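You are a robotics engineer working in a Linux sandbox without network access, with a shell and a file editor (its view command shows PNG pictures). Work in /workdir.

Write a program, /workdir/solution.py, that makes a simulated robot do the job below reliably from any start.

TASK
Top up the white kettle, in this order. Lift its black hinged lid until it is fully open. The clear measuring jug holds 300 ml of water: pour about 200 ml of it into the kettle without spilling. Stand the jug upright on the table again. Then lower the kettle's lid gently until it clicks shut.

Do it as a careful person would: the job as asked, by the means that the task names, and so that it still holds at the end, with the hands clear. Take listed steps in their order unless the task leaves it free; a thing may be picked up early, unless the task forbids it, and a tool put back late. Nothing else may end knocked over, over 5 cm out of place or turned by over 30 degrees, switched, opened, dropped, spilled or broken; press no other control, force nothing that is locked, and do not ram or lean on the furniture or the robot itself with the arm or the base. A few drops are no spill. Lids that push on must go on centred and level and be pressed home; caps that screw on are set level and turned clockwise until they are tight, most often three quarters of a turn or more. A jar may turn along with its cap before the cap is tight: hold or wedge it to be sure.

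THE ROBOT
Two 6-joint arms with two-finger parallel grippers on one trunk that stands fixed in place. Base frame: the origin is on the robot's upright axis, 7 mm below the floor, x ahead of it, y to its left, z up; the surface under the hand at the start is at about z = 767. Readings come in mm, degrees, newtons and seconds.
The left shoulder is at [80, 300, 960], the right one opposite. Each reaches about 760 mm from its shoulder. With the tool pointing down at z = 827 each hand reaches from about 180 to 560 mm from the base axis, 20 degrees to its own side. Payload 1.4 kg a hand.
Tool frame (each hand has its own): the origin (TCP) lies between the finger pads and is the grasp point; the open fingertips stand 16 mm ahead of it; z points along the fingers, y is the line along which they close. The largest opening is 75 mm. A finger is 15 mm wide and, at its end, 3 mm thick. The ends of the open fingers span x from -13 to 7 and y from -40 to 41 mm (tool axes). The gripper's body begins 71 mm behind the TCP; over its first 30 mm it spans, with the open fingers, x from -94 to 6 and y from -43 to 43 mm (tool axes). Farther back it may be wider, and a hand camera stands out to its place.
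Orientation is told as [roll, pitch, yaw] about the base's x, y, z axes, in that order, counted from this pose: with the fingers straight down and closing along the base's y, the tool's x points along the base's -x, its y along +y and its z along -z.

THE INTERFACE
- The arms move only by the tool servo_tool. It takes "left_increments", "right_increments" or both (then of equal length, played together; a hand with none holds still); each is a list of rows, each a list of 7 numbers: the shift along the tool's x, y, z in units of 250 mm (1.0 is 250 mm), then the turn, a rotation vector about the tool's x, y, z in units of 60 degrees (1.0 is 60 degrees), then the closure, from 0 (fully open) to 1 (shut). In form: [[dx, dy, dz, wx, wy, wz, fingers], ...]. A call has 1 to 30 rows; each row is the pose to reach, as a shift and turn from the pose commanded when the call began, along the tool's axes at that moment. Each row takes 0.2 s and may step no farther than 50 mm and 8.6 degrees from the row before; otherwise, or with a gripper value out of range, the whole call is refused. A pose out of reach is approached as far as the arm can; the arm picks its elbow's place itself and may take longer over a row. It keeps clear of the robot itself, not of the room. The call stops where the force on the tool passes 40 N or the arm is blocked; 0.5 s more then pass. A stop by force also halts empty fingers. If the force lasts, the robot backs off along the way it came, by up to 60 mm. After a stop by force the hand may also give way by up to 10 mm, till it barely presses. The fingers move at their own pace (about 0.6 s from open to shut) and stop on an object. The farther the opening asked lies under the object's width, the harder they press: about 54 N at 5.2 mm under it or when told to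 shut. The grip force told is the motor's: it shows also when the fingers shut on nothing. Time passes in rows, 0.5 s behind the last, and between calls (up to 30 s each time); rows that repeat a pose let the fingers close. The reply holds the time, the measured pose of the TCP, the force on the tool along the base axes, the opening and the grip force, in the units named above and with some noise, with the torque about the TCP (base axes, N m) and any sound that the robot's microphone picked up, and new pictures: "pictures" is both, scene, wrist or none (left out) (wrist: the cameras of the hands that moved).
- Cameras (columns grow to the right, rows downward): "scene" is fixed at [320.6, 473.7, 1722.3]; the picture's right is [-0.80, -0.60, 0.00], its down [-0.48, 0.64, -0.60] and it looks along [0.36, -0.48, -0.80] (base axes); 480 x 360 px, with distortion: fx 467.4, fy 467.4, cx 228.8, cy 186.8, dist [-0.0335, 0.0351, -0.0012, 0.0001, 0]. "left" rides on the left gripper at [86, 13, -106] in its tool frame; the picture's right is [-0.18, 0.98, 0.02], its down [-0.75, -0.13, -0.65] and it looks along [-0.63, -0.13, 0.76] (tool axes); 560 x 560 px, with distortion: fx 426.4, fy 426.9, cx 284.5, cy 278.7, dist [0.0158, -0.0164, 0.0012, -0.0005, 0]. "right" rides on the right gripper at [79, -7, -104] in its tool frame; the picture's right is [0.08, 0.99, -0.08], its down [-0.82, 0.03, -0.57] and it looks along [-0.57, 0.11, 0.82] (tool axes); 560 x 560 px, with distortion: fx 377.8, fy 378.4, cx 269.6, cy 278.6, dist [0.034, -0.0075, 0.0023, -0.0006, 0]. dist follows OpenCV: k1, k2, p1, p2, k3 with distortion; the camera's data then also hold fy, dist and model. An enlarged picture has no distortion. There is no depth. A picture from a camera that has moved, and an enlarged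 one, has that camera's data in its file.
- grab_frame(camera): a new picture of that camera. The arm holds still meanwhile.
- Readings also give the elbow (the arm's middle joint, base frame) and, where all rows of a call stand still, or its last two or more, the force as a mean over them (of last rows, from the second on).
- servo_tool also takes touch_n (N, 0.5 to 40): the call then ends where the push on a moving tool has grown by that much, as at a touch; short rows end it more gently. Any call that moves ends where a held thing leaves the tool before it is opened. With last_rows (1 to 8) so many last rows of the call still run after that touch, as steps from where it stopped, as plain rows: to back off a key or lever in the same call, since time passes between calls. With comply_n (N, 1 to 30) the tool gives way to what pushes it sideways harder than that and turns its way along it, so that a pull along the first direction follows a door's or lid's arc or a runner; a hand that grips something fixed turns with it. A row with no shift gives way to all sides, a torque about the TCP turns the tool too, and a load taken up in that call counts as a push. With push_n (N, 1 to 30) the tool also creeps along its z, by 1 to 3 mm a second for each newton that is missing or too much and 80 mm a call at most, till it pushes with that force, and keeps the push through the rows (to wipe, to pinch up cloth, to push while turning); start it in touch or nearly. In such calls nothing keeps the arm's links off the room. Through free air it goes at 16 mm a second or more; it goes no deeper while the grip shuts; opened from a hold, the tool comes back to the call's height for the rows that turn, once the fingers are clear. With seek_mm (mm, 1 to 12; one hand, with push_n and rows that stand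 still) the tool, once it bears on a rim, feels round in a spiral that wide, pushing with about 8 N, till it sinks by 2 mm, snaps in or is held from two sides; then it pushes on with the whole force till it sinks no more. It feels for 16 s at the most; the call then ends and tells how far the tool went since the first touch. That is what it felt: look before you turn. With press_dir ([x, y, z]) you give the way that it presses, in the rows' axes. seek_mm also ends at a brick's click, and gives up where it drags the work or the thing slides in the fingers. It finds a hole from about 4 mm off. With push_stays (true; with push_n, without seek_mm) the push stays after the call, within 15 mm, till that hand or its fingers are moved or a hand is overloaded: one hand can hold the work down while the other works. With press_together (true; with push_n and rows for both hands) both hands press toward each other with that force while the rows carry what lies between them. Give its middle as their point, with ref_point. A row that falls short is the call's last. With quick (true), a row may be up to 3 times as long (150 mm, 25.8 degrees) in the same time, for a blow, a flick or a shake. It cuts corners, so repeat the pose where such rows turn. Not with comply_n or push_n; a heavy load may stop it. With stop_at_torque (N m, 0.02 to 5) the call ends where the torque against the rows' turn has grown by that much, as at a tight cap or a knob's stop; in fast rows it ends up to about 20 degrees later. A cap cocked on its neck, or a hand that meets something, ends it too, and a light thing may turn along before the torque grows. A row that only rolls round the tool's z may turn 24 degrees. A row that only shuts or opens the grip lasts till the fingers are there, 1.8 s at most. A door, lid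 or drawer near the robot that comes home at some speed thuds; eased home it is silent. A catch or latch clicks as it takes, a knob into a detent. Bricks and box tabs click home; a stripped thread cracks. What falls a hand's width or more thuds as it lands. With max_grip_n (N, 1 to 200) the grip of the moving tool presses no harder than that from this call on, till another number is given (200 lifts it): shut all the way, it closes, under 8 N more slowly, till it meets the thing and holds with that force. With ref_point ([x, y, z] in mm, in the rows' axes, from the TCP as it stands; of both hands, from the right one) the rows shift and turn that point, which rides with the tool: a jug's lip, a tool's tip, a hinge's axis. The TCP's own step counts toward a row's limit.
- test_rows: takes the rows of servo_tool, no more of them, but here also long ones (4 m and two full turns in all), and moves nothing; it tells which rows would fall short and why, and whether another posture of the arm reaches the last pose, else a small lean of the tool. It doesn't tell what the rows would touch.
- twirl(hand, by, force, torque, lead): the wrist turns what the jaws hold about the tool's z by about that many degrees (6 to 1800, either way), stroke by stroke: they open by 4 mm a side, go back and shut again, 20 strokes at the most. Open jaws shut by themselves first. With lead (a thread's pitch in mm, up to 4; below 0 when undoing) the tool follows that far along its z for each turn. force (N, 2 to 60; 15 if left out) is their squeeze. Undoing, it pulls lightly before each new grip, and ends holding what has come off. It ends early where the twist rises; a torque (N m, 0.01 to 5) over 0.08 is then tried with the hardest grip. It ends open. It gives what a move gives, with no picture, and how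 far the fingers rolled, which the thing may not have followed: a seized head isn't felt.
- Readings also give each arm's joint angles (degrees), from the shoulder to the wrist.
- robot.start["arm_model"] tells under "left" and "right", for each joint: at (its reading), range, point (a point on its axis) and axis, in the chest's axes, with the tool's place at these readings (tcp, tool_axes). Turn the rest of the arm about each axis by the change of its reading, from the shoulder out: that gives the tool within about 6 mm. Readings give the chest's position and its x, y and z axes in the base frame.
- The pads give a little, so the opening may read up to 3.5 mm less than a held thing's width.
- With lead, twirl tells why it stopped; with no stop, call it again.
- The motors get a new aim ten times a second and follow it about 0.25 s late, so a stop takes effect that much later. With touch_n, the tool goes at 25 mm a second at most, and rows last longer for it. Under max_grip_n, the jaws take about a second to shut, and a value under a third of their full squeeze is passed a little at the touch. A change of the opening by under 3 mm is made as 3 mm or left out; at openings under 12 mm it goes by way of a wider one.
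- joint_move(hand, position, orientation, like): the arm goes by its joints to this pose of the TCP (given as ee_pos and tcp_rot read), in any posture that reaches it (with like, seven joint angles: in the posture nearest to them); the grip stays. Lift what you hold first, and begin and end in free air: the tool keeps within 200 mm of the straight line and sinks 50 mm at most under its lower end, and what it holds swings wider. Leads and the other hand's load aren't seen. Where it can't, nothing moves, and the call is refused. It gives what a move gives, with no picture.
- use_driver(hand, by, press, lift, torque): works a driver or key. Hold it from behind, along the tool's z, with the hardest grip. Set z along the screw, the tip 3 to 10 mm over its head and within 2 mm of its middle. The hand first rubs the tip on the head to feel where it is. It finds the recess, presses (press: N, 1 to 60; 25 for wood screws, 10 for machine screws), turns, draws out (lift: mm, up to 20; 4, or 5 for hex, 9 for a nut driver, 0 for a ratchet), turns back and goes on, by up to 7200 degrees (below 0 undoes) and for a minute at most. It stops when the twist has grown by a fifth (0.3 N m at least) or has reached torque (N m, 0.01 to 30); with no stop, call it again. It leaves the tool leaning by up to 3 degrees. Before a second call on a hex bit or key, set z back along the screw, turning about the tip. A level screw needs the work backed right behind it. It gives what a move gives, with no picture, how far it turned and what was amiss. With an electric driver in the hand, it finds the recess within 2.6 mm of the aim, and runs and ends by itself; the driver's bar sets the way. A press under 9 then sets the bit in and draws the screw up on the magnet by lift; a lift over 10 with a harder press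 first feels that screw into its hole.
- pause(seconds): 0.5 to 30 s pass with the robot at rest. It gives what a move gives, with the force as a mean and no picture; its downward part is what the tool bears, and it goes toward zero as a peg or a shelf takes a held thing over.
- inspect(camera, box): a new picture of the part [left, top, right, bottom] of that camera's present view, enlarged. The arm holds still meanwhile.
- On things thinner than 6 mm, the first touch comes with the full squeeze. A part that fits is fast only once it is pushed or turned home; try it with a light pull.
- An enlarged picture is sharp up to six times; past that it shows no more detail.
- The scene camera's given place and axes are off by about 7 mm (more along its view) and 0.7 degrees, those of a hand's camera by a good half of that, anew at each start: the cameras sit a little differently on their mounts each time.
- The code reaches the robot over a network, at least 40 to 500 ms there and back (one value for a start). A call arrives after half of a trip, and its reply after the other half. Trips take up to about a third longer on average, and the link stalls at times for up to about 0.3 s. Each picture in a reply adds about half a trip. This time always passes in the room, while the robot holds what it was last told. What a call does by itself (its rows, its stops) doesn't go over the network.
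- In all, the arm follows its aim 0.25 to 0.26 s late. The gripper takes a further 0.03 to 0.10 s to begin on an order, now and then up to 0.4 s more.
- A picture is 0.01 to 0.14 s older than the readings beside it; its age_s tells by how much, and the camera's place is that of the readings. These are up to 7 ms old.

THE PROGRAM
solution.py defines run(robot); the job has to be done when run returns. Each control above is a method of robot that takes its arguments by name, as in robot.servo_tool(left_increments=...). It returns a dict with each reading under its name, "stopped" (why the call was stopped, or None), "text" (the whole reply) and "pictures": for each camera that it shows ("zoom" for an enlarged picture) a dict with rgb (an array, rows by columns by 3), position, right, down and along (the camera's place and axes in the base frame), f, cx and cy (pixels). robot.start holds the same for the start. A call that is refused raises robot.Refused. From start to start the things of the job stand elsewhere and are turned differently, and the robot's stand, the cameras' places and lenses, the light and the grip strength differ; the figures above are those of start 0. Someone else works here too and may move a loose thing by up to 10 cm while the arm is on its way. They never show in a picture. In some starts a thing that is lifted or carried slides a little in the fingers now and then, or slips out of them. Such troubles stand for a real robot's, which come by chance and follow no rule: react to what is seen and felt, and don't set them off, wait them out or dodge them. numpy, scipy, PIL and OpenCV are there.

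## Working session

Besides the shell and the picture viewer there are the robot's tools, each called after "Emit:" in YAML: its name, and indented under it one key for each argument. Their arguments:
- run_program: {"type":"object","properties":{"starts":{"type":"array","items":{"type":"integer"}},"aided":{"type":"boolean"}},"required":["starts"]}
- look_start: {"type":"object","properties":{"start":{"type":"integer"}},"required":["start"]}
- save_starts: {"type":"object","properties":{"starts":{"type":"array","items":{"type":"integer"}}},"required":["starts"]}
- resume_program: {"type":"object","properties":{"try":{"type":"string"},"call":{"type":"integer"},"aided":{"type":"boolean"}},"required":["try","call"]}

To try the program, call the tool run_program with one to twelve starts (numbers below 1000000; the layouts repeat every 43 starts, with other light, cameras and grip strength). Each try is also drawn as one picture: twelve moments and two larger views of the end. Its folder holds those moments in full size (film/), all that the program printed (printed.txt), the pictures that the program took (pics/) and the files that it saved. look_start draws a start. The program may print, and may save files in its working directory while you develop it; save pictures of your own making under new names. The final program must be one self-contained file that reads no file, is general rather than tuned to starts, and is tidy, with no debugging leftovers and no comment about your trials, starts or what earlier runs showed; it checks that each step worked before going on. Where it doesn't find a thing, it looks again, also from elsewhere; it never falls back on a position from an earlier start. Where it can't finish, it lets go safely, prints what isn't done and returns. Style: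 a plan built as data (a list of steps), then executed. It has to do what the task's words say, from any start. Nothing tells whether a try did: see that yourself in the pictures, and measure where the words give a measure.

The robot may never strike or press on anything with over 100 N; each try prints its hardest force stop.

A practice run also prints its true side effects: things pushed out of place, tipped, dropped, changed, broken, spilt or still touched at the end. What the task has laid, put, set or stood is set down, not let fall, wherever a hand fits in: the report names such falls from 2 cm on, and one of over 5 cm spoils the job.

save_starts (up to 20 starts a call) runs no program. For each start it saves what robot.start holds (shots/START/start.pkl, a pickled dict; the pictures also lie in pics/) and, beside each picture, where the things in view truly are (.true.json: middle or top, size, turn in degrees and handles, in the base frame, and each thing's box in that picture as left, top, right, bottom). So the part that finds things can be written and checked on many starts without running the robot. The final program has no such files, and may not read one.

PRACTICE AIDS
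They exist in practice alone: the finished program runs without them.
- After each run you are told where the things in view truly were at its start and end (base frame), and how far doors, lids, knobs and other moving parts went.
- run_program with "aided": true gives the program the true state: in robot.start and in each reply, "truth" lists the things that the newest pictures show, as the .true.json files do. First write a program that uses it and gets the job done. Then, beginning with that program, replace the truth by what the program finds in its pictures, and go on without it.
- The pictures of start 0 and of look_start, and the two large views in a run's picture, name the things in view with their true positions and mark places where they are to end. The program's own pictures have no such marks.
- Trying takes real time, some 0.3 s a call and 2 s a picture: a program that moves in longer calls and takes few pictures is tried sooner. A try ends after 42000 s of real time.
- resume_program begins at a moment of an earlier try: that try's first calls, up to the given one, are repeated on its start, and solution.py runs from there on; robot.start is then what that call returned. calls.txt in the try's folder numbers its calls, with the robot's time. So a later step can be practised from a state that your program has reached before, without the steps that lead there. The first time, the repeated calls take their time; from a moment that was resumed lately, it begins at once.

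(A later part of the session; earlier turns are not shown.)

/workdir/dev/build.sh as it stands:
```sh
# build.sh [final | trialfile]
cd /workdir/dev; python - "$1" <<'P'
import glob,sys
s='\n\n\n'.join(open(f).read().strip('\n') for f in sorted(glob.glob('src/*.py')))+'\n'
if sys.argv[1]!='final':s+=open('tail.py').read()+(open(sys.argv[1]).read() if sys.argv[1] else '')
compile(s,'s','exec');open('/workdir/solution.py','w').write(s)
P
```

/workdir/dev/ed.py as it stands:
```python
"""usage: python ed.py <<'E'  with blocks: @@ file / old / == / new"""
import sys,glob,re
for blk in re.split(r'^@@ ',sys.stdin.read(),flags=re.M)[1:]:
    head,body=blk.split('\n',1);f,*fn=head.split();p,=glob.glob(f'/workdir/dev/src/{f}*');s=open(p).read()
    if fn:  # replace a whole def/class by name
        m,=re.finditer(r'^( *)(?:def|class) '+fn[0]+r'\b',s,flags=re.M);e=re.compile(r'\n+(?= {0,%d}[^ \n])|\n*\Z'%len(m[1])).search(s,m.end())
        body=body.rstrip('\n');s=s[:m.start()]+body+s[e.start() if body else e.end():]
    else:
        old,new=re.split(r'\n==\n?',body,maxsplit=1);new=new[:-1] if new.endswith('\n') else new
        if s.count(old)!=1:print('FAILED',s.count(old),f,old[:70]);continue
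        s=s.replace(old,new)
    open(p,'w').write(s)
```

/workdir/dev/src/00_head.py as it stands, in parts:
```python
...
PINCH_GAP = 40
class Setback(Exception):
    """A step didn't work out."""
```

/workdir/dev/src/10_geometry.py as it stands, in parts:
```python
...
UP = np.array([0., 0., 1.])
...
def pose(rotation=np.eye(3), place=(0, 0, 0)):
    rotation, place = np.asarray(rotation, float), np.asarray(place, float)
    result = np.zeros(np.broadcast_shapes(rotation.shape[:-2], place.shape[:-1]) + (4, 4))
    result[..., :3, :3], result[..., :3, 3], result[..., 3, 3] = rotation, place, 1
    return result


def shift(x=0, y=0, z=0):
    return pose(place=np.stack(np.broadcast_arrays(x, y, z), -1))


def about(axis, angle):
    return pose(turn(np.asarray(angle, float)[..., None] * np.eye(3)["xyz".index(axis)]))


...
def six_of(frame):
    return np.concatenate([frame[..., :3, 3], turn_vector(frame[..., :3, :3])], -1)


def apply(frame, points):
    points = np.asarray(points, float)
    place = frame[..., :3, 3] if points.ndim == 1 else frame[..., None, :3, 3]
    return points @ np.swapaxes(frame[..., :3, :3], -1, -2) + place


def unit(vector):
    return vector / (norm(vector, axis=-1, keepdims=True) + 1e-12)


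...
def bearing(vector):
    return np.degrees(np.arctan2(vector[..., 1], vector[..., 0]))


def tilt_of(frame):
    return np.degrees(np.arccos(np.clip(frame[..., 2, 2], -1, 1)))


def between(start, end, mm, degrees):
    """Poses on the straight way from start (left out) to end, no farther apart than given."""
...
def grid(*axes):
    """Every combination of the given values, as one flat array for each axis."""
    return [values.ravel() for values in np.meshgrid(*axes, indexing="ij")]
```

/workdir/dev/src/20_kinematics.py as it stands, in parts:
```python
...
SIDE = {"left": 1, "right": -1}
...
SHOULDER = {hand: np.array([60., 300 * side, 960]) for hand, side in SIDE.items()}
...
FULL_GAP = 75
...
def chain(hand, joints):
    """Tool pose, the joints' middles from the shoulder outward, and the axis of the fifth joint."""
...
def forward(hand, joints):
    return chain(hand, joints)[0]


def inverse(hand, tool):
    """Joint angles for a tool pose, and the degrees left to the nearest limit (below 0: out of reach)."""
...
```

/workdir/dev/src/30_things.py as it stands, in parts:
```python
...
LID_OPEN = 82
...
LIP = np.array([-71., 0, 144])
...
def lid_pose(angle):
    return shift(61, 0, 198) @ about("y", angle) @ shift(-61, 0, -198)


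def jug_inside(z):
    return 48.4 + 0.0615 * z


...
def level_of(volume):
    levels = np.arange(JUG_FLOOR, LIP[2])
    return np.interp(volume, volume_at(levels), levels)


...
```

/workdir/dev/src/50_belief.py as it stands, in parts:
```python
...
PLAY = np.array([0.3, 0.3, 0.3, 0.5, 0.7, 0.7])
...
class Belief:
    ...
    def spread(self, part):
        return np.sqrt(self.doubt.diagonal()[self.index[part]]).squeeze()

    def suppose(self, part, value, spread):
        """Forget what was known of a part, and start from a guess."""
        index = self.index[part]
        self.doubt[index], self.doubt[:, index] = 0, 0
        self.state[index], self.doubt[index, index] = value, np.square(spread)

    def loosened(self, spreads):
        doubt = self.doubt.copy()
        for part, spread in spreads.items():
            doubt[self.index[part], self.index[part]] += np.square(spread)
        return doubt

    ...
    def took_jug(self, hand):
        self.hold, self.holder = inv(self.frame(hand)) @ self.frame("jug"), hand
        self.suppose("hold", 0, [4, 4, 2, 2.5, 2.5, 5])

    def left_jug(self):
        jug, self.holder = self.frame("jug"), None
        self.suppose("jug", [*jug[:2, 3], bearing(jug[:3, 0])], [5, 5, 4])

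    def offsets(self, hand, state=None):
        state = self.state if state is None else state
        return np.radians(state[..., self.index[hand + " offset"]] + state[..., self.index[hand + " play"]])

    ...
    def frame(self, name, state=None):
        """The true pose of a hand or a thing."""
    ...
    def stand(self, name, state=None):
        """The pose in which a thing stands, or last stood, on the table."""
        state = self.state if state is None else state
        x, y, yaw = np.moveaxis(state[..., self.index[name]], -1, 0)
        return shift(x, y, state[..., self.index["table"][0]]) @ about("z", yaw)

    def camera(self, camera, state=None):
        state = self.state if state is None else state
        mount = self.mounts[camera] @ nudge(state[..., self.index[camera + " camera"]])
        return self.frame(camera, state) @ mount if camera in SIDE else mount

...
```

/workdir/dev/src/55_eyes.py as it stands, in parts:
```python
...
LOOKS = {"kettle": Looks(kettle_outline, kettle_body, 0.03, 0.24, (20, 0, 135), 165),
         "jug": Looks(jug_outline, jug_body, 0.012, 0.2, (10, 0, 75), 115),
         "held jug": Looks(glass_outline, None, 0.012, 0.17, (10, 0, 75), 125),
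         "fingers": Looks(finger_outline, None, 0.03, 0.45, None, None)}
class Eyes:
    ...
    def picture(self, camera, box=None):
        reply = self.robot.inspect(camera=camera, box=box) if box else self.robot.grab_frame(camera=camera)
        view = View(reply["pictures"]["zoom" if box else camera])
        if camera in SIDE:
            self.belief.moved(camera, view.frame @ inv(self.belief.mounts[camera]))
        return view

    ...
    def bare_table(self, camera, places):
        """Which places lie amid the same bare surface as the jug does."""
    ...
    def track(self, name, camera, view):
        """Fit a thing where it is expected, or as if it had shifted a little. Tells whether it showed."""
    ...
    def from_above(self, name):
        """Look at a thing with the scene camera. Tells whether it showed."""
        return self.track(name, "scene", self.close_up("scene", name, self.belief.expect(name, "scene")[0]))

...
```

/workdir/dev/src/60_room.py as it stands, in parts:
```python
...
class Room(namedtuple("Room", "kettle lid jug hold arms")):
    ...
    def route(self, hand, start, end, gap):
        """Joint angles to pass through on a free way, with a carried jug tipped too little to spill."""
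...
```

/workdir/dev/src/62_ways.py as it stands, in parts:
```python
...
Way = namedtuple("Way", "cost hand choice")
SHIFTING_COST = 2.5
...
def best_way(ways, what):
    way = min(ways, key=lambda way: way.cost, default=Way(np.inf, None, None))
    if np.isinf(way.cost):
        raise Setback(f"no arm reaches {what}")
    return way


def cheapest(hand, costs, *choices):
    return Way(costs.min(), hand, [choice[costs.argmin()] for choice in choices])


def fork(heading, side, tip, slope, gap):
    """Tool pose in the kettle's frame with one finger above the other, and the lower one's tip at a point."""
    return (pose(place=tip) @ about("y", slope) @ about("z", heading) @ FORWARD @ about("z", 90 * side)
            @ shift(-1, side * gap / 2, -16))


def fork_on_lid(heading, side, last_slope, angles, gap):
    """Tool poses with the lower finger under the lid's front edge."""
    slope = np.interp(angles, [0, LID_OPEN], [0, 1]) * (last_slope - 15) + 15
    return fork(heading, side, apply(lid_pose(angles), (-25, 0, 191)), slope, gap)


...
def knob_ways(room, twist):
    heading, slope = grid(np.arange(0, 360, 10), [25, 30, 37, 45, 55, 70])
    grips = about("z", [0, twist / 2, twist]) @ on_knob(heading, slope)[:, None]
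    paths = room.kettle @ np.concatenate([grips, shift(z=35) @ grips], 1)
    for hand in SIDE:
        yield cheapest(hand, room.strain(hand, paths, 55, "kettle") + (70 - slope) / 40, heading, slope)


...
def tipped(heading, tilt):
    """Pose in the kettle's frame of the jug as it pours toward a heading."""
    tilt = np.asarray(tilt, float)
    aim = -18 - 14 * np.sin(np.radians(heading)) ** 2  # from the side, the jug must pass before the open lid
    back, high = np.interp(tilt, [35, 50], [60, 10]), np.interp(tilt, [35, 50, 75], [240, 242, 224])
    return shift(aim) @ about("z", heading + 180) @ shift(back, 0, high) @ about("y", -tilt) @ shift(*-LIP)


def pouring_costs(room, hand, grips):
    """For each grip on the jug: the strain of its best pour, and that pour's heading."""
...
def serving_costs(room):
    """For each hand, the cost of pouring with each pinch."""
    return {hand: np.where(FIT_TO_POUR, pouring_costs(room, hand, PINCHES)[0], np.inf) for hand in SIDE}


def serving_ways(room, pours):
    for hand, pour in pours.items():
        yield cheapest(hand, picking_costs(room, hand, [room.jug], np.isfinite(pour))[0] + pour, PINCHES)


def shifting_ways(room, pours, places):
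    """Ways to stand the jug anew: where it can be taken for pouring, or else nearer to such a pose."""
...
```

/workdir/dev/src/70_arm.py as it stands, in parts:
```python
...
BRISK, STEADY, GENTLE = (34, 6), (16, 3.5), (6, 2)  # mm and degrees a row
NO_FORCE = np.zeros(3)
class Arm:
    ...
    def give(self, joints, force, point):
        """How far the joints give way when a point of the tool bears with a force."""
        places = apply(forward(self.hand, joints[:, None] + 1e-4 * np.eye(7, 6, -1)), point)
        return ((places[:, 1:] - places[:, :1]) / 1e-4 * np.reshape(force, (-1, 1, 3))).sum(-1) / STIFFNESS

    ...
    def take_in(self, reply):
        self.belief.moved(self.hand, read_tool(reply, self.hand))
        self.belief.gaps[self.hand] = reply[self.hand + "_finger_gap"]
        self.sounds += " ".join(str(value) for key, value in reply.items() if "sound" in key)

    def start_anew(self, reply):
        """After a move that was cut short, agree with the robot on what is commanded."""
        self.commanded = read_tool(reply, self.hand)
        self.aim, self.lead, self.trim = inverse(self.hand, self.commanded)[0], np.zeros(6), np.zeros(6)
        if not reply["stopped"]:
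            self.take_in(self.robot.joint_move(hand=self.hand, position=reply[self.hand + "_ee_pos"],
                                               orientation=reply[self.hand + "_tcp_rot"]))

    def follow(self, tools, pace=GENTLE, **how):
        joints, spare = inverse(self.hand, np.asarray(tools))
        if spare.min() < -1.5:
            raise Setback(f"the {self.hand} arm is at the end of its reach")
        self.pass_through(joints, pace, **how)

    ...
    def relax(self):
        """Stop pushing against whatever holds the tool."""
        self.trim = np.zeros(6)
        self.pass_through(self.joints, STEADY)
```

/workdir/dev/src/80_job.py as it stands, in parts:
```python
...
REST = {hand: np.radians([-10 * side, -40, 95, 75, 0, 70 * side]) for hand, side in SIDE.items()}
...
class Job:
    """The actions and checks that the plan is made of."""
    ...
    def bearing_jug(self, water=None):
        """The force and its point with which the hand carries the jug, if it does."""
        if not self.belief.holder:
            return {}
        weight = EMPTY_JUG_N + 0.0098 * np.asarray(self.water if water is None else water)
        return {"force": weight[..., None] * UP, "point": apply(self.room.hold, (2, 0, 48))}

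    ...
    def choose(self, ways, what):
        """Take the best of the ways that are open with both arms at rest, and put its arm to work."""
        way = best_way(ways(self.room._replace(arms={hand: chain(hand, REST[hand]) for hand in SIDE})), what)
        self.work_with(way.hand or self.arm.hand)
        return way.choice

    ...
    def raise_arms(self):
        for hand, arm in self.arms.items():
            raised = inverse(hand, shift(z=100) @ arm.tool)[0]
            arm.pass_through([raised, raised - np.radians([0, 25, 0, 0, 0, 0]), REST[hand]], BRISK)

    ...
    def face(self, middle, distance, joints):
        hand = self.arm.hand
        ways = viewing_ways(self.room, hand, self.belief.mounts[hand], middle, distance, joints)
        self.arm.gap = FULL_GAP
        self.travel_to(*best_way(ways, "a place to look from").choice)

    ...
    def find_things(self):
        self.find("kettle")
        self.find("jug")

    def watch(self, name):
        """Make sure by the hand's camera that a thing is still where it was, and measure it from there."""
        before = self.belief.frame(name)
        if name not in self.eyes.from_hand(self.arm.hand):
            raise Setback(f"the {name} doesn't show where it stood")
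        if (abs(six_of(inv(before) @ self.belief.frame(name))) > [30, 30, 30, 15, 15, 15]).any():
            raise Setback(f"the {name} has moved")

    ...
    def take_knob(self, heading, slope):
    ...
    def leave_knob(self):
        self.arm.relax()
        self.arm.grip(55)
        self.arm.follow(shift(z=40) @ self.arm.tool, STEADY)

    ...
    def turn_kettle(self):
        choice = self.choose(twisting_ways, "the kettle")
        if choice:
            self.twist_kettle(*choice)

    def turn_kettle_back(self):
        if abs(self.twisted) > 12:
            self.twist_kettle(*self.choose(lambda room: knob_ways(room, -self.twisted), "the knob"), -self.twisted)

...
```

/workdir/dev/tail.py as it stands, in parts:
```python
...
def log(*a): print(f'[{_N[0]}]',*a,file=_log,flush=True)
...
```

View /workdir/dev/k.png

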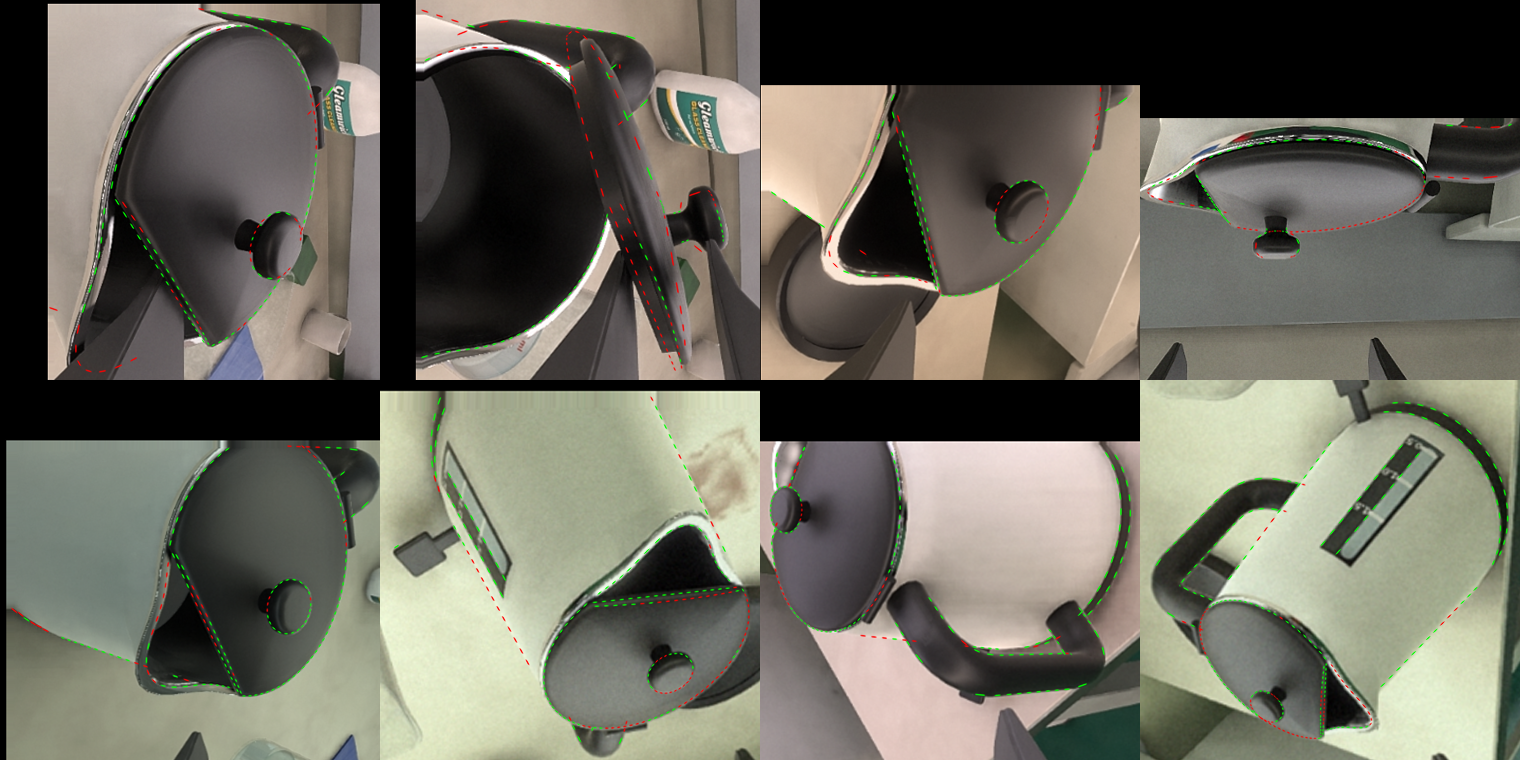

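```bash
cd /workdir/dev && python ed.py <<'E'
@@ 70
FRICTION = np.radians(0.42)  # so
==
FRICTION = np.radians([0.22, 0.62, 0.58, 0.42, 0.42, 0.38])  # so
@@ 70 pass_through
    def pass_through(self, joints, pace, gap=None, force=NO_FORCE, point=(0, 0, 0), wait=0.2):
        """Move through true joint angles with an eased start and end, then wait for some seconds."""
        joints, gap = np.reshape(joints, (-1, 6)), self.gap if gap is None else gap
        aims = joints - self.belief.offsets(self.hand) + self.trim + self.give(joints, force, point)
        aims = np.linspace(np.vstack([self.aim, aims[:-1]]), aims, 8, axis=1).reshape(-1, 6)
        tools = forward(self.hand, aims)
        strides = norm(six_of(inv(tools[:-1]) @ tools[1:]).reshape(-1, 2, 3), axis=-1) / pace
        along = np.r_[0, np.cumsum(strides.max(1))]
        count = int(along[-1]) + 3
        speed = np.minimum(np.minimum(np.arange(count) + 1, count - np.arange(count)), 3)
        rows, gaps = [self.commanded], []
        for part in np.r_[np.cumsum(speed) / speed.sum(), np.ones(round(wait / 0.2))]:
            aim = np.array([np.interp(part * along[-1], along, one) for one in aims.T])
            self.lead, self.aim = np.clip(self.lead + 4 * (aim - self.aim), -FRICTION, FRICTION), aim
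            steps = between(rows[-1], forward(self.hand, aim + self.lead), 49, 8.4)
            rows.extend(steps)
            gaps.extend([self.gap + min(part, 1) * (gap - self.gap)] * len(steps))
        for call in np.array_split(np.arange(len(gaps)), -(-len(gaps) // 30)):
            self.send(np.array(rows)[call + 1], np.array(gaps)[call])
@@ 70 send
    def send(self, rows, gaps):
        steps = six_of(inv(self.commanded) @ rows) / [250, 250, 250, 60, 60, 60]
        closures = np.clip(1 - gaps / FULL_GAP, 0, 1)
        reply = self.robot.servo_tool(**{self.hand + "_increments": np.c_[steps, closures].tolist()})
        self.commanded, self.gap = rows[-1], gaps[-1]
        self.take_in(reply)
        if reply["stopped"] or any("out of reach" in key for key in reply):
            self.start_anew(reply)
            raise Setback(f"the {self.hand} arm stopped: {reply['stopped'] or 'out of reach'}")
@@ 70 reach
    def reach(self, tool, pace=GENTLE, spot=(0, 0, 0), lever=0.7, **how):
        """Move to a pose in free air, and trim away what a spot of the tool falls short by.

        A degree counts as so many mm as lever tells. The big joints stick and slip, so the wrist does the fine work.
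        """
        self.follow(tool, pace, **how)
        for _ in range(3):
            tools = forward(self.hand, self.joints + np.radians(np.eye(7, 6, -1))) @ shift(*spot)
            misses = six_of(inv(tool @ shift(*spot)) @ tools) * np.repeat([1, lever], 3)
            slopes = (misses[1:] - misses[0]).T
            if norm(misses[0, :3]) < 8:
                slopes[:, :3] = 0
            step = -np.linalg.solve(slopes.T @ slopes + np.diag([4, 4, 4, 1, 1, 1]), slopes.T @ misses[0])
            if norm(slopes @ step) < 2:
                break
            self.trim += np.radians(np.clip(0.8 * step, -3, 3))
            self.follow(tool, pace, **how)
@@ 70 grip
    def grip(self, gap):
        self.send(np.array([self.commanded] * 3), np.full(3, gap))
@@ 30
def from_rod(
==
def kept_at(tilt):
    """Millilitres that stay in the jug when it is tipped toward its spout."""
    z = np.arange(JUG_FLOOR + 0.5, LIP[2])
    surface = (LIP[2] - z) / np.tan(np.radians(np.asarray(tilt)[..., None])) - OUTFLOW_RADIUS
    wet = np.arccos(np.clip(-surface / jug_inside(z), -1, 1))
    return (jug_inside(z) ** 2 * (wet - np.sin(2 * wet) / 2)).sum(-1) / 1000


def tilt_keeping(volume):
    tilts = np.arange(88, 30, -0.5)
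    return np.interp(volume, kept_at(tilts), tilts)


def from_rod(
@@ 30
JUG_FLOOR = 4.2
==
JUG_FLOOR = 4.2
OUTFLOW_RADIUS = 57
@@ 55
1.1 * fits[0].score + 3)
==
1.1 * fits[0].score + 6)
@@ 55 from_hand
    def from_hand(self, hand, *names):
        """Look at things with a hand's camera. Tells whether they all showed."""
        view = self.picture(hand)
        if self.belief.gaps[hand] > FULL_GAP - 3:
            self.track(hand, hand, view)
        return all([self.track(name, hand, view) for name in names])
@@ 62 fork_ways
def fork_over_lid(heading, side, slope):
    """Tool poses and gaps with which the upper finger hooks the open lid and draws it onto the lower one."""
    angles = np.linspace(LID_OPEN, 58, 7)
    gaps = np.linspace(26 / np.cos(np.radians(LID_OPEN - slope)), 32, 7)
    return fork(heading, side, apply(lid_pose(angles), (-36, 0, 208)), slope, -gaps), gaps


def fork_ways(room):
    swing, side, last_slope = grid(np.arange(-60, 16, 5), [1, -1], [15, 25, 35, 45])
    heading, column = swing * side, np.s_[:, None]
    paths = np.concatenate([
        fork(heading[column], side[column], [(-70, 0, 222), (-34, 0, 184)], 45, FULL_GAP),
        shift(z=[0, 0, 0, 20]) @ fork_on_lid(heading[column], side[column], last_slope[column], [0, 45, 90, 85], 60)], 1)
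    for hand in SIDE:
        strain = room._replace(lid=0).strain(hand, room.kettle @ paths, FULL_GAP, "kettle")
        yield cheapest(hand, strain + ((swing + 18) / 26) ** 2 + ((45 - last_slope) / 20) ** 2, heading, side, last_slope)
@@ 80 travel
    def travel(self, joints, gap=None):
        way = self.room.route(self.arm.hand, self.arm.joints, joints, max(self.arm.gap, gap or 0))
        self.arm.trim = np.zeros(6)
        self.arm.pass_through(way, STEADY if self.belief.holder else BRISK, gap, **self.bearing_jug())
@@ 80 travel_to
    def travel_to(self, tool, gap=None):
        joints, spare = inverse(self.arm.hand, tool)
        if spare < 0:
            raise Setback(f"the {self.arm.hand} arm doesn't reach its goal")
        self.travel(joints, gap)
@@ 80 rest
    def rest(self):
        if norm(self.arm.joints - REST[self.arm.hand]) > 0.2:
            self.travel(REST[self.arm.hand], FULL_GAP)
@@ 80
        self.arm.gap = FULL_GAP
        self.travel_to(*best_way(ways, "a place to look from").choice)
==
        self.travel_to(*best_way(ways, "a place to look from").choice, FULL_GAP)
@@ 80
        if name not in self.eyes.from_hand(self.arm.hand):
==
        if not self.eyes.from_hand(self.arm.hand, name):
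@@ 80
        self.arm.gap = gap
        self.travel_to(self.belief.frame(name) @ hover)
        self.watch(name)
        self.arm.reach(self.belief.frame(name) @ hover)
==
        self.travel_to(self.belief.frame(name) @ hover, gap)
        self.watch(name)
@@ 80
        self.watch("kettle")
        self.twisted +=
==
        self.look_at("kettle", self.arm.joints)
        self.twisted +=
@@ 80 approach
    def look_at(self, name, joints):
        """Look at the whole of a thing, with the arm not far from some joint angles."""
        self.face(apply(self.belief.frame(name), LOOKS[name].middle), 2.3 * LOOKS[name].size, joints)
        self.eyes.from_above(name)
        self.watch(name)

    def approach(self, name, hover, gap):
        """Come to a pose in a thing's frame, and measure the thing from there."""
        self.look_at(name, inverse(self.arm.hand, self.belief.frame(name) @ hover)[0])
        self.travel_to(self.belief.frame(name) @ hover, gap)
        self.watch(name)
@@ 80 lift_lid
    def lift_lid(self):
        """Lever the lid out of its catch with a fingertip in the spout, then raise it along its arc."""
        heading, side, last_slope = self.choose(fork_ways, "the lid")
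        self.approach("kettle", fork(heading, side, (-66, 0, 220), 45, FULL_GAP), FULL_GAP)
        tips = [(-51, 0, 202), (-48, 0, 192), (-46, 0, 180), (-34, 0, 180), (-34, 0, 180), (-34, 0, 183), (-34, 0, 186)]
        lever = self.kettle @ fork(heading, side, tips, [45, 45, 45, 45, 35, 25, 15], FULL_GAP)
        self.arm.reach(lever[0], spot=(1, -side * FULL_GAP / 2, 16))
        self.arm.follow(lever[1:])
        self.belief.doubt = self.belief.loosened({"kettle": [4, 4, 3]})
        self.arm.follow(self.kettle @ fork_on_lid(heading, side, last_slope, [8, 14, 22], FULL_GAP))
        arc = self.kettle @ fork_on_lid(heading, side, last_slope, np.linspace(22, 89, 12), np.linspace(FULL_GAP, 60, 12))
        if arc[0, 2, 3] - self.arm.tool[2, 3] > 24:
            self.arm.follow(lever[[-1, 3, 0]])
            raise Setback("the lid's catch didn't give")
        self.arm.follow(arc, (9, 3), gap=60)
        self.belief.suppose("lid", LID_OPEN, 2)
        self.arm.follow(pose(place=-60 * self.kettle[:3, 0]) @ arc[-1], STEADY)

    def lower_lid(self):
        """Draw the lid out of its upright rest, and let it down on a finger until it lies on its catch."""
        heading, side, slope = self.choose(fork_ways, "the lid")
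        hook, gaps = fork_over_lid(heading, side, slope)
        self.approach("kettle", shift(-25, 0, 24) @ hook[0], gaps[0])
        self.arm.reach(self.kettle @ shift(z=16) @ hook[0], spot=(1, side * gaps[0] / 2, 16))
        self.arm.follow(self.kettle @ shift(z=-4) @ hook[0])
        self.arm.follow(self.kettle @ shift(z=-4) @ hook, gap=gaps[-1])
        self.arm.follow(self.kettle @ fork_on_lid(heading, side, slope, [52, 44, 36], np.array([41, 50, 60])), gap=60)
        way_out = fork(heading, side, [(-30, 0, 194), (-38, 0, 191), (-50, 0, 196), (-66, 0, 220)], [22, 34, 40, 40], 60)
        self.arm.follow(self.kettle @ np.vstack([fork_on_lid(heading, side, slope, [28, 20, 12], 60), way_out]), (4, 2))
        self.belief.suppose("lid", 3, 2)
        self.belief.doubt = self.belief.loosened({"kettle": [3, 3, 2]})

    def press_lid(self):
        """Hold the knob and bear down on it, harder and harder, until the catch clicks."""
        self.take_knob(*self.choose(lambda room: knob_ways(room, 0), "the knob"))
        joints, self.arm.sounds = inverse(self.arm.hand, shift(z=-3) @ self.arm.tool)[0], ""
        self.arm.trim = np.zeros(6)
        for newtons in (12, 20, 27, 33):
            self.arm.pass_through(joints, (14, 3), force=-newtons * UP)
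            if "click" in self.arm.sounds:
                break
        self.belief.suppose("lid", 1, 2)
        self.leave_knob()

    # ---- the jug

    def watch_held_jug(self):
        """Measure how the jug sits in the fingers."""
        if self.belief.gaps[self.arm.hand] < 0.8:
            raise Setback("the jug isn't in the fingers")
        self.belief.doubt = self.belief.loosened({"hold": 0.5, self.arm.hand + " play": PLAY / 2})
        if not any([self.eyes.from_above("jug"), self.eyes.from_hand(self.arm.hand, "jug")]):
            raise Setback("the jug doesn't show in the hand")

    def lift_jug(self, grip):
        self.approach("jug", shift(z=42) @ grip, PINCH_GAP)
        self.arm.reach(self.belief.frame("jug") @ grip)
        self.arm.grip(0)
        self.belief.took_jug(self.arm.hand)
        if not 0.8 < self.belief.gaps[self.arm.hand] < 16:
            raise Setback("the fingers missed the jug's wall")
        self.arm.trim = np.zeros(6)
        self.arm.follow(shift(z=[0, 42]) @ self.arm.tool, (10, 2), **self.bearing_jug())
        self.watch_held_jug()

    def put_jug(self, place):
        """Stand the jug at a place, let go once the table bears it, and draw the fingers out."""
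        def tool(height):
            return shift(z=self.belief["table"] - place[2, 3] + height) @ place @ inv(self.room.hold)

        self.travel_to(tool(40))
        self.watch_held_jug()
        self.arm.reach(tool(16), lever=2, **self.bearing_jug())
        self.arm.follow(tool(-6), (4, 1), **self.bearing_jug())
        self.arm.follow(tool(-3), (8, 2))
        self.let_jug_go()

    def let_jug_go(self):
        self.arm.relax()
        self.arm.grip(PINCH_GAP)
        self.belief.left_jug()
        self.arm.follow(shift(z=46) @ self.arm.tool, (10, 2))

    def bring_jug(self):
        """Stand the jug anew where it can't be taken for pouring as it stands."""
        for _ in range(3):
            room = self.resting_room
            pours = serving_costs(room)
            as_it_stands = min(way.cost for way in serving_ways(room, pours))
            if as_it_stands < SHIFTING_COST + 0.5:
                return
            self.rest()
            ways = [Way(as_it_stands, None, None), *shifting_ways(room, pours, self.free_places())]
            choice = self.choose(lambda room: ways, "the jug")
            if not choice:
                return
            self.lift_jug(choice[0])
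            self.put_jug(choice[1])
            self.look_at("jug", self.arm.joints)

    def free_places(self):
        jug = self.belief.frame("jug")[:3, 3]
        goals = np.array([*SHOULDER.values(), self.kettle[:3, 3], self.kettle[:3, 3] - (250, 0, 0)])
        places = (jug + np.multiply.outer([60, 120, 180, 240], unit((goals - jug) * (1, 1, 0)))).reshape(-1, 3)
        return np.vstack([jug, places[self.eyes.bare_table("scene", places)]])

    def take_jug(self):
        self.lift_jug(*self.choose(lambda room: serving_ways(room, serving_costs(room)), "the jug"))
        self.water_at_first = self.water_at_first or self.water
@@ 80
        way = best_way(ways(self.room._replace(arms={hand: chain(hand, REST[hand]) for hand in SIDE})), what)
==
        way = best_way(ways(self.resting_room), what)
@@ 80
    @property
    def kettle(self):
==
    @property
    def resting_room(self):
        return self.room._replace(arms={hand: chain(hand, REST[hand]) for hand in SIDE})

    @property
    def kettle(self):
E
cat > x1.py <<'E'
def trial(robot):
    job=Job(robot);job.raise_arms();job.find_things();job.turn_kettle();job.lift_lid();job.bring_jug();job.take_jug();job.put_jug(job.belief.stand('jug'));job.lower_lid();job.press_lid();job.turn_kettle_back();job.rest()
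E
bash build.sh x1.py
cat > lg.sh <<'E'
# lg.sh RUN [from [to]] 
awk -v a=${2:-0} -v b=${3:-9999} '{if(match($0,/^\[[0-9]+\]/))n=substr($0,2,RLENGTH-2)+0} n>=a&&n<=b' /workdir/runs/$1/log.txt | grep -v ">> " | sed -E "s/\.0\b//g; s/([0-9])\.( |\])/\1\2/g; s/  */ /g; s/\[ /[/g; s/ \]/]/g; s/-0\b([^.])/0\1/g; s/\b0\././g; s/^\[([0-9]+)\]/\1/; s/ miss//; s/ see//; s/kettle /K /; s/ t[0-9]+ / /; s/ gap / g/" | cut -c1-${W:-190}
E
```

```text
(no output)
```

Emit:
run_program:
  starts: [40,39]
  aided: true

```text
start 40: the program ran to its end; ended at 156 s after 66 calls; force stops 0; side effects: none; picture: runs/019_start40/film.png
truly, at the start (base frame, mm): kettle lid middle [498.0, 86.0, 960.0], turned to -0.0 degrees (shut 0.0, open 82.0); measuring jug middle [313.0, -117.0, 834.0], turned 73.0 degrees; kettle middle [525.0, 77.0, 859.0], turned -16.0 degrees; spray bottle middle [582.0, -383.0, 889.0], turned -124.0 degrees; kettle switch middle [521.0, -22.0, 783.0], turned to -0.0 degrees (shut 0.0, open 14.0); microfibre cloth middle [161.0, -485.0, 764.0], its own corners [[173.0, -249.0, 765.0], [-66.0, -467.0, 766.0], [147.0, -710.0, 764.0], [386.0, -492.0, 764.0]], 100% lying open; sponge middle [538.0, -592.0, 778.0]
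truly, at the end (base frame, mm): kettle lid middle [498.0, 86.0, 960.0], turned to -0.0 degrees (shut 0.0, open 82.0); measuring jug middle [315.0, -115.0, 834.0], turned 74.0 degrees; kettle middle [525.0, 77.0, 859.0], turned -16.0 degrees
truly, parts that move: kettle lid turns from 0 (shut) to 82 (open) degrees: -0 at the start, -0 to 82 on the way, -0 at the end; kettle switch turns from 0 (shut) to 14 (open) degrees: -0 at the start, -0 to -0 on the way, 0 at the end; spray bottle trigger turns from 0 (shut) to 20 (open) degrees: -0 at the start, -0 to -0 on the way, -0 at the end

start 39: the program ran to its end; ended at 217 s after 91 calls; force stops 0; side effects: kettle lid is still touched; picture: runs/019_start39/film.png
truly, at the start (base frame, mm): kettle lid middle [665.0, 266.0, 952.0], turned to -0.0 degrees (shut 0.0, open 82.0); measuring jug middle [617.0, -173.0, 826.0], turned -30.0 degrees; kettle middle [693.0, 264.0, 851.0], turned -3.0 degrees; tea table top top [748.0, -529.0, 753.0], turned -2.0 degrees; microfibre cloth middle [650.0, -487.0, 756.0], its own corners [[489.0, -313.0, 757.0], [478.0, -637.0, 758.0], [801.0, -654.0, 756.0], [812.0, -331.0, 756.0]], 100% lying open; kettle switch middle [711.0, 166.0, 775.0], turned to -0.0 degrees (shut 0.0, open 14.0)
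truly, at the end (base frame, mm): kettle lid middle [673.0, 266.0, 952.0], turned to -0.0 degrees (shut 0.0, open 82.0); measuring jug middle [588.0, -125.0, 826.0], turned 40.0 degrees; kettle middle [701.0, 263.0, 851.0], turned -3.0 degrees; tea table top top [748.0, -529.0, 753.0], turned -2.0 degrees; kettle switch middle [720.0, 166.0, 775.0], turned to 0.0 degrees (shut 0.0, open 14.0); kettle base middle [935.0, 261.0, 765.0], turned -63.0 degrees
truly, parts that move: kettle lid turns from 0 (shut) to 82 (open) degrees: -0 at the start, -0 to 82 on the way, -0 at the end; kettle switch turns from 0 (shut) to 14 (open) degrees: -0 at the start, -0 to -0 on the way, 0 at the end; spray bottle trigger turns from 0 (shut) to 20 (open) degrees: -0 at the start, -0 to -0 on the way, -0 at the end
CRASH
```

```bash
cd /workdir && bash dev/lg.sh 019_start40
```

```text
1 l [255 308 1186] [-1.5 -1.5 -.8] [.5 -.4 .2 .1 -1.2 .7] g74.9
2 r [255 -308 1186] [-1.6 -.7 -.4] [.3 -.7 .6 -.3 -.5 -.2] g74.9
2 << raise_arms cpu0 k [495 86 761] -16 m [309 -131 761] 73 lid 0 tab 762
4 K scene ok .63/165 .64/165 [-1.1 1.2 -.9 .8 .6 1.5 0] -> [494.6 94.4 343.5] 0
6 jug scene ok .55/115 .55/114 [.1 1.9 -.2 0 0 .7 -2] -> [307.2 -124.2 72.7] 40.9
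6 << find_things cpu4 k [495 86 761] -16 m [309 -131 761] 73 lid 0 tab 757.6
6 WAY the K .1 None []
6 << turn_K cpu0 k [495 86 761] -16 m [309 -131 761] 73 lid 0 tab 757.6
6 WAY the lid .1 left [15, -1, 45]
7 l [319 63 1047] [-1.5 -.1 -3.2] [-.2 0 .5 -.1 0 -.2] g74.9
8 K scene ok .62/161 .62/162 [.2 0 .3 .4 .3 0 0] -> [495.8 92.4 343.5] .1
9 K left ok .55/130 .55/130 [5.2 -33.4 12.6 -4.5 -.9 -.2 -.8] -> [495.6 91.8 343.5] -.3
10 l [446 103 1016] [1.9 .9 .8] [.3 .1 0 -.3 -.2 -.2] g74.9
11 K left ok .36/60 .31/52 [-.6 7.9 -1.3 .6 -.3 0 -.5] -> [493.2 93.2 343.6] -.5
12 l [458 100 997] [-1.5 2.6 -5.2] [.1 .2 .5 .2 .2 -.1] g74.9
13 l [458 100 997] [.6 -.5 -3.3] [.1 .2 .6 -1.1 -.4 .1] g74.9
14 l [454 101 984] [2.6 -2.3 16.3] [0 -.6 -.2 -2.6 -.2 -.3] g74.9
15 l [472 96 1022] [-.2 -.8 .1] [0 0 .6 -1.3 -.4 0] g74.9
16 l [552 72 1074] [-5.9 -.2 .2] [0 -.5 0 1.3 -.8 .6] g59.7
17 l [495 89 1074] [1.3 -1.5 -.3] [0 .1 .2 -.7 -.3 -.1] g59.7
17 << lift_lid cpu2 k [495 86 761] -16 m [309 -131 761] 73 lid 81.7 tab 757.5
17 << bring_jug cpu0 k [495 86 761] -16 m [309 -131 761] 73 lid 81.7 tab 757.5
17 WAY the jug 0 right [[(55, 30, -1)]]
18 l [255 308 1186] [-2.9 .4 .5] [.2 -.9 .4 -.1 -.3 .2] g74.5
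19 r [213 -138 929] [-1.3 .6 -3.2] [.4 .7 .2 -.1 -.2 .4] g74.9
20 jug scene ok .57/119 .57/119 [.2 .1 -.1 0 0 -.1 -.4] -> [305.6 -125.1 72.7] 40.5
21 jug right ok .36/71 .37/73 [-8.9 -10.3 -1.1 -.3 1.9 .2 .2] -> [309 -126 72.9] 40.7
22 r [274 -82 926] [.1 0 -1.8] [.1 .5 -.2 .1 -.2 -.1] g39.9
23 jug right ok .38/52 .35/47 [-.8 -1.4 2.8 0 .5 .5 -.1] -> [310.2 -124.7 72.9] 40.6
24 r [276 -81 885] [-1.6 -1.5 -2.4] [.2 .3 .2 .2 -.3 -.2] g39.9
25 r [276 -81 885] [-.7 -.7 -3] [.2 .3 .4 -.4 -.3 .1] g39.9
27 r [274 -81 923] [6.1 3.4 6.9] [.2 -.6 -.3 -1.2 -.9 -.9] g5.3
28 jug scene ok .51/76 .49/74 [.4 .5 .1 -1 1 1.1 0] -> [.3 .5 .1 -.9 1 1] tilt 2.9
29 jug right ok .33/33 .37/38 [.5 -.5 3.1 0 -.1 .2 0] -> [.9 0 2.3 -.9 .8 1.1] tilt 2.8
29 << take_jug cpu2 k [495 86 761] -16 m [316 -125 808] 75 3 lid 81.7 tab 759.8
30 r [276 -83 920] [5.7 2.3 6.9] [-.1 -.9 0 -1.2 -.7 -.5] g5.3
31 jug scene ok .51/76 .52/77 [1.1 1.1 0 -.2 .1 .3 0] -> [1 .1 2.3 -1.1 .9 1.2] tilt 2.3
32 jug right ok .36/36 .34/34 [.4 .2 .8 .8 -.4 .2 0] -> [1.3 .3 2.7 -.5 .7 1.3] tilt 2.2
33 r [276 -83 895] [6.7 3.1 6.2] [-.1 -.5 -.4 -1.1 -.8 -.3] g5.3
34 r [276 -83 895] [-.5 1.5 -.1] [.3 -.1 .2 -.4 -.1 .2] g5.3
35 r [276 -83 873] [1 3.1 7.6] [.3 -.6 -1.2 1.4 -.2 .3] g5.3
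36 r [276 -83 876] [-.8 3.1 3.9] [.4 -.4 -.5 .5 .1 .3] g5.3
37 r [275 -80 880] [.6 .3 .8] [0 -.1 -.1 0 -.1 .2] g5.3
39 r [276 -80 927] [.2 -.3 .9] [-.1 -.4 .3 -.3 0 .2] g40.3
39 WAY the lid .1 left [15, -1, 45]
40 r [255 -308 1186] [-2.8 1 2.5] [.4 -.9 .1 -.2 .1 -.1] g74.9
41 l [328 58 1056] [0 1.5 -7] [0 .3 1 -.4 .3 .1] g74.5
42 K scene ok .53/162 .53/163 [.1 -.2 -.7 0 .4 0 -.1] -> [497.8 93.9 343.7] 81.9
43 K left ok .63/157 .63/159 [1.8 -6.1 -1.6 -1 .4 .2 -.3] -> [498.4 93.5 343.7] 81.8
44 l [507 88 1079] [-.2 .2 0] [0 -.2 .3 -.2 .1 -.1] g34.2
45 K left ok .37/54 .37/54 [-2.1 3.7 -2.2 -.2 .2 0 .3] -> [497.3 94.3 343.7] 81.9
46 l [530 81 1071] [-.7 .4 -1.7] [.1 -.3 .8 -.6 -.1 .2] g34.2
47 l [530 81 1051] [-.8 .3 -2.3] [0 .2 -.2 .5 -.2 .2] g34.2
48 l [492 92 1041] [-.2 .3 -1.5] [0 .2 -.1 .3 0 -.2] g31.2
49 l [485 95 1037] [-1.5 1.6 -4.7] [.2 .1 0 1 -.2 .2] g60.4
51 l [440 108 1013] [.3 -.4 -.1] [0 0 .1 -.2 0 0] g60.4
51 << lower_lid cpu1 k [495 86 761] -16 m [311 -129 761] 74 lid 2.9 tab 759.9
51 WAY the knob .4 left [0, 55]
52 l [337 137 1061] [.3 -.9 -1.4] [-.1 .4 -.1 .1 .1 .1] g72.6
53 K scene ok .56/145 .56/145 [.3 .2 .5 .5 .3 0 -.1] -> [497.8 93.9 343.7] 3
54 K left ok .51/116 .52/118 [.2 -5.5 -.1 -.1 .3 .1 -.2] -> [497.7 93.2 344] 2.8
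55 l [481 98 1019] [-1.2 -.1 .1] [-.1 -.4 .5 -.3 -.1 .1] g56.6
56 K left ok .44/68 .43/67 [-2.6 -.6 -.1 -.1 .3 .2 -1.5] -> [497.9 92.9 343.9] 2.2
57 l [481 98 985] [-.4 .7 -1.2] [.1 -.3 .8 -.6 -.1 -.1] g56.6
59 l [481 98 982] [-2 .8 -3.4] [0 -.2 .9 -.3 -.2 .1] g22.4
60 EXTRA {'heard': 'click'}
60 l [481 98 982] [-4.4 2 -8.6] [.1 .2 1.1 .2 -.2 0] g22.4
61 l [481 98 982] [-5.3 2.4 -15.3] [.1 1.2 .8 .7 -.3 .1] g22.4
62 l [481 98 982] [-5.9 2.7 -16.9] [.1 1.2 1.1 .6 -.3 0] g22.4
63 l [476 101 965] [5 -1.9 15.5] [0 -1.1 -1 -.3 .3 -.1] g22.4
65 l [481 99 1020] [.4 1 10.2] [.1 -.7 -1 .6 .2 -.3] g54.7
65 << press_lid cpu1 k [495 86 761] -16 m [311 -129 761] 74 lid 0 tab 760.5
65 << turn_kettle_back cpu0 k [495 86 761] -16 m [311 -129 761] 74 lid 0 tab 760.5
66 l [255 308 1186] [-3.1 0 .2] [.3 -.8 .3 .1 -.5 .2] g74.5
```

```bash
cd /workdir && bash dev/lg.sh 019_start39 9 | grep -E "WAY|!!|<<|EXTRA|NO|Setb|^(1[0-9]|8[5-9]|9[0-9]) |tilt"
```

```text
10 l [616 265 1013] [-.6 .3 .9] [.1 0 -.4 .7 -.2 0] g74.9
11 K left ok .35/54 .32/50 [-2.6 4.1 -.3 .3 -.4 -.1 .4] -> [664.4 265.5 -3.1] -.7
12 l [629 264 995] [-.5 1.6 1.5] [.1 -.2 0 .2 .3 0] g74.9
13 l [625 265 981] [2.5 0 14.8] [0 -.6 -.2 -1.9 0 -.1] g74.9
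14 l [639 264 1019] [-.3 -1.8 -6.3] [-.2 .5 .1 .3 0 0] g74.9
15 l [715 260 1073] [-7.5 .7 -12.8] [0 -.2 .2 3.5 -.1 -.1] g60.5
16 l [655 263 1073] [.1 -1.4 -4] [-.1 .4 -.3 .7 0 -.1] g60.1
16 << lift_lid cpu2 k [666 266 753] -3 m [604 -166 753] -30 lid 82 tab 755.1
18 l [255 308 1186] [-1.1 -1.2 -.3] [-.4 -.1 0 .2 .1 -.2] g74.9
19 WAY the jug 4.6 right [[(-115, 30, 1)], array([563., -129., 50])]
28 jug scene ok .43/58 .39/54 [2.2 -2.8 -1.6 -.3 -.9 -1 0] -> [.9 -.9 -.4 -.1 -.8 -.9] tilt 3.9
29 jug right ok .43/50 .43/51 [2.7 -1.6 1.1 0 .6 -1 0] -> [3.2 -2.4 .5 0 -.4 -1.7] tilt 3.6
31 jug scene ok .45/64 .47/67 [-.3 7.7 -2.6 2.1 1 .2 0] -> [3.4 -2.3 .5 .6 -.1 -1.4] tilt 2.2
32 jug right ok .36/42 .38/45 [-.5 -.2 0 -.5 .3 -.3 0] -> [3.1 -2.4 .5 .3 .1 -1.5] tilt 2.1
44 << bring_jug cpu4 k [666 266 753] -3 m [571 -124 753] 48 lid 82 tab 756.2
44 WAY the jug 1.7 left [[(130, 58, 1)]]
57 jug scene ok .59/28 .59/28 [-3.6 -3.7 2.3 .3 .6 -1.7 0] -> [-1.4 -1.8 .2 .6 .5 -1.3] tilt 4.7
58 jug left ok .28/15 .21/13 [-1.1 -4.7 .2 -2.1 .9 -1 0] -> [-2.4 -6.1 .4 -1.3 1.2 -2.3] tilt 6.3
58 << take_jug cpu2 k [666 266 753] -3 m [583 -138 814] 42 5 lid 82 tab 756.1
60 jug scene ok .61/38 .59/37 [1.1 .6 -.7 .4 .3 0 0] -> [-2.5 -6.1 .4 -1.1 1.4 -2.5] tilt 4.1
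61 jug left ok .32/19 .38/24 [0 -.4 0 -.6 .2 -.2 0] -> [-2.4 -6.4 .4 -1.5 1.5 -2.7] tilt 4.5
69 WAY the lid 1.1 left [-15, 1, 25]
80 << lower_lid cpu1 k [666 266 753] -3 m [577 -135 753] 40 lid 2.9 tab 756
80 WAY the knob .6 left [0, 45]
85 K left ok .39/48 .39/49 [3.2 -2 3.6 .2 -.5 .1 -.5] -> [665.3 259.5 -3.7] 2.3
86 l [648 261 980] [.3 -.4 -.8] [-.1 .4 -.5 .4 .3 -.3] g55
88 EXTRA {'heard': 'click'}
88 l [649 260 977] [-3.1 .2 -6.5] [0 -.1 1.2 -.1 .1 0] g22.6
89 l [649 260 977] [-4.5 -.2 -11.7] [-.1 .8 .3 1 .2 -.1] g22.6
90 l [649 260 977] [-5.3 .3 -20] [0 1.4 .7 .9 .1 0] g22.6
91 EXTRA {'stops so far': 1, 'stopped in row 6 (left hand)': 'the arm was blocked; the commanded pose is now the measured one'}
91 !! press_lid Setback('the left arm stopped: stopped in row 6 (left hand): the arm was blocked; the commanded pose is now the measured one')
91 << press_lid cpu1 k [670 265 753] -3 m [577 -135 753] 40 lid 0 tab 756.7
91 Traceback (most recent call last):
 raise Setback(f"the {self.hand} arm stopped: {reply['stopped'] or 'out of reach'}")
<run_path>.Setback: the left arm stopped: stopped in row 6 (left hand): the arm was blocked; the commanded pose is now the measured one
```

```bash
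cd /workdir/dev && python ed.py <<'E'
@@ 70
        self.sounds += " ".join(str(value) for key, value in reply.items() if "sound" in key)
==
        self.sounds += str(reply.get("heard", ""))
@@ 80
        for newtons in (12, 20, 27, 33):
==
        for newtons in (10, 17, 23, 28):
@@ 80
        self.belief.suppose("lid", 1, 2)
==
        self.belief.suppose("lid", 1, 2)
        self.arm.pass_through(joints, (14, 3))
E
cat > x2.py <<'E'
def pour(self,last,pace=(8,2.5),side=0):
    cost,heading=pouring_costs(self.room,self.arm.hand,inv(self.room.hold)[None]);log('POUR',last,cost,heading)
    def tool(tilt):
        T=self.kettle@tipped(heading[0],tilt);return T@shift(*LIP)@about('z',side)@shift(*-LIP)@inv(self.room.hold)
    first=tilt_keeping(self.water)-6
    self.travel_to(tool(35));self.eyes.from_above('kettle');self.watch_held_jug()
    self.arm.follow(tool(np.linspace(35,first,5)),STEADY,**self.bearing_jug());self.eyes.from_hand(self.arm.hand,'kettle');self.watch_held_jug()
    self.arm.reach(tool(first),spot=apply(self.room.hold,LIP),lever=3,**self.bearing_jug())
    t=np.linspace(first,last,8);self.arm.follow(tool(t),pace,wait=.2,**self.bearing_jug(np.minimum(kept_at(t),self.water)))
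    self.eyes.from_above('jug');self.arm.take_in(self.arm.robot.pause(seconds=4))
    self.eyes.from_hand(self.arm.hand,'kettle');self.watch_held_jug();J=self.belief.frame('jug');tl=tilt_of(J);tt=TR['measuring jug']['tilt']
    self.belief.suppose('level',level_of(min(kept_at(tl),self.water)),3)
    self.arm.follow(tool(np.linspace(last,35,6)),STEADY,**self.bearing_jug())
    self.put_jug(self.belief.stand('jug'));self.look_at('jug',self.arm.joints)
    log('RESULT tilt %.1f true %s side %.1f lip'%(tl,tt,bearing(J[2,:3])),apply(inv(self.kettle)@J,LIP),'model %.0f seen %.0f +-%.0f first %.0f'%(kept_at(tl),self.water,8*self.belief.spread('level'),self.water_at_first))
def trial(robot):
    job=Job(robot);job.raise_arms();job.find_things();job.turn_kettle();job.lift_lid();job.bring_jug()
    for t in (63,68,73,77):job.take_jug();pour(job,t)
E
bash build.sh x2.py; python -c "
from load import *
print(kept_at([58,60,62,66,70,72,74,76]))"
```

```text
[429.  385.  342.5 262.5 190.3 157.2 126.4  97.9]
```

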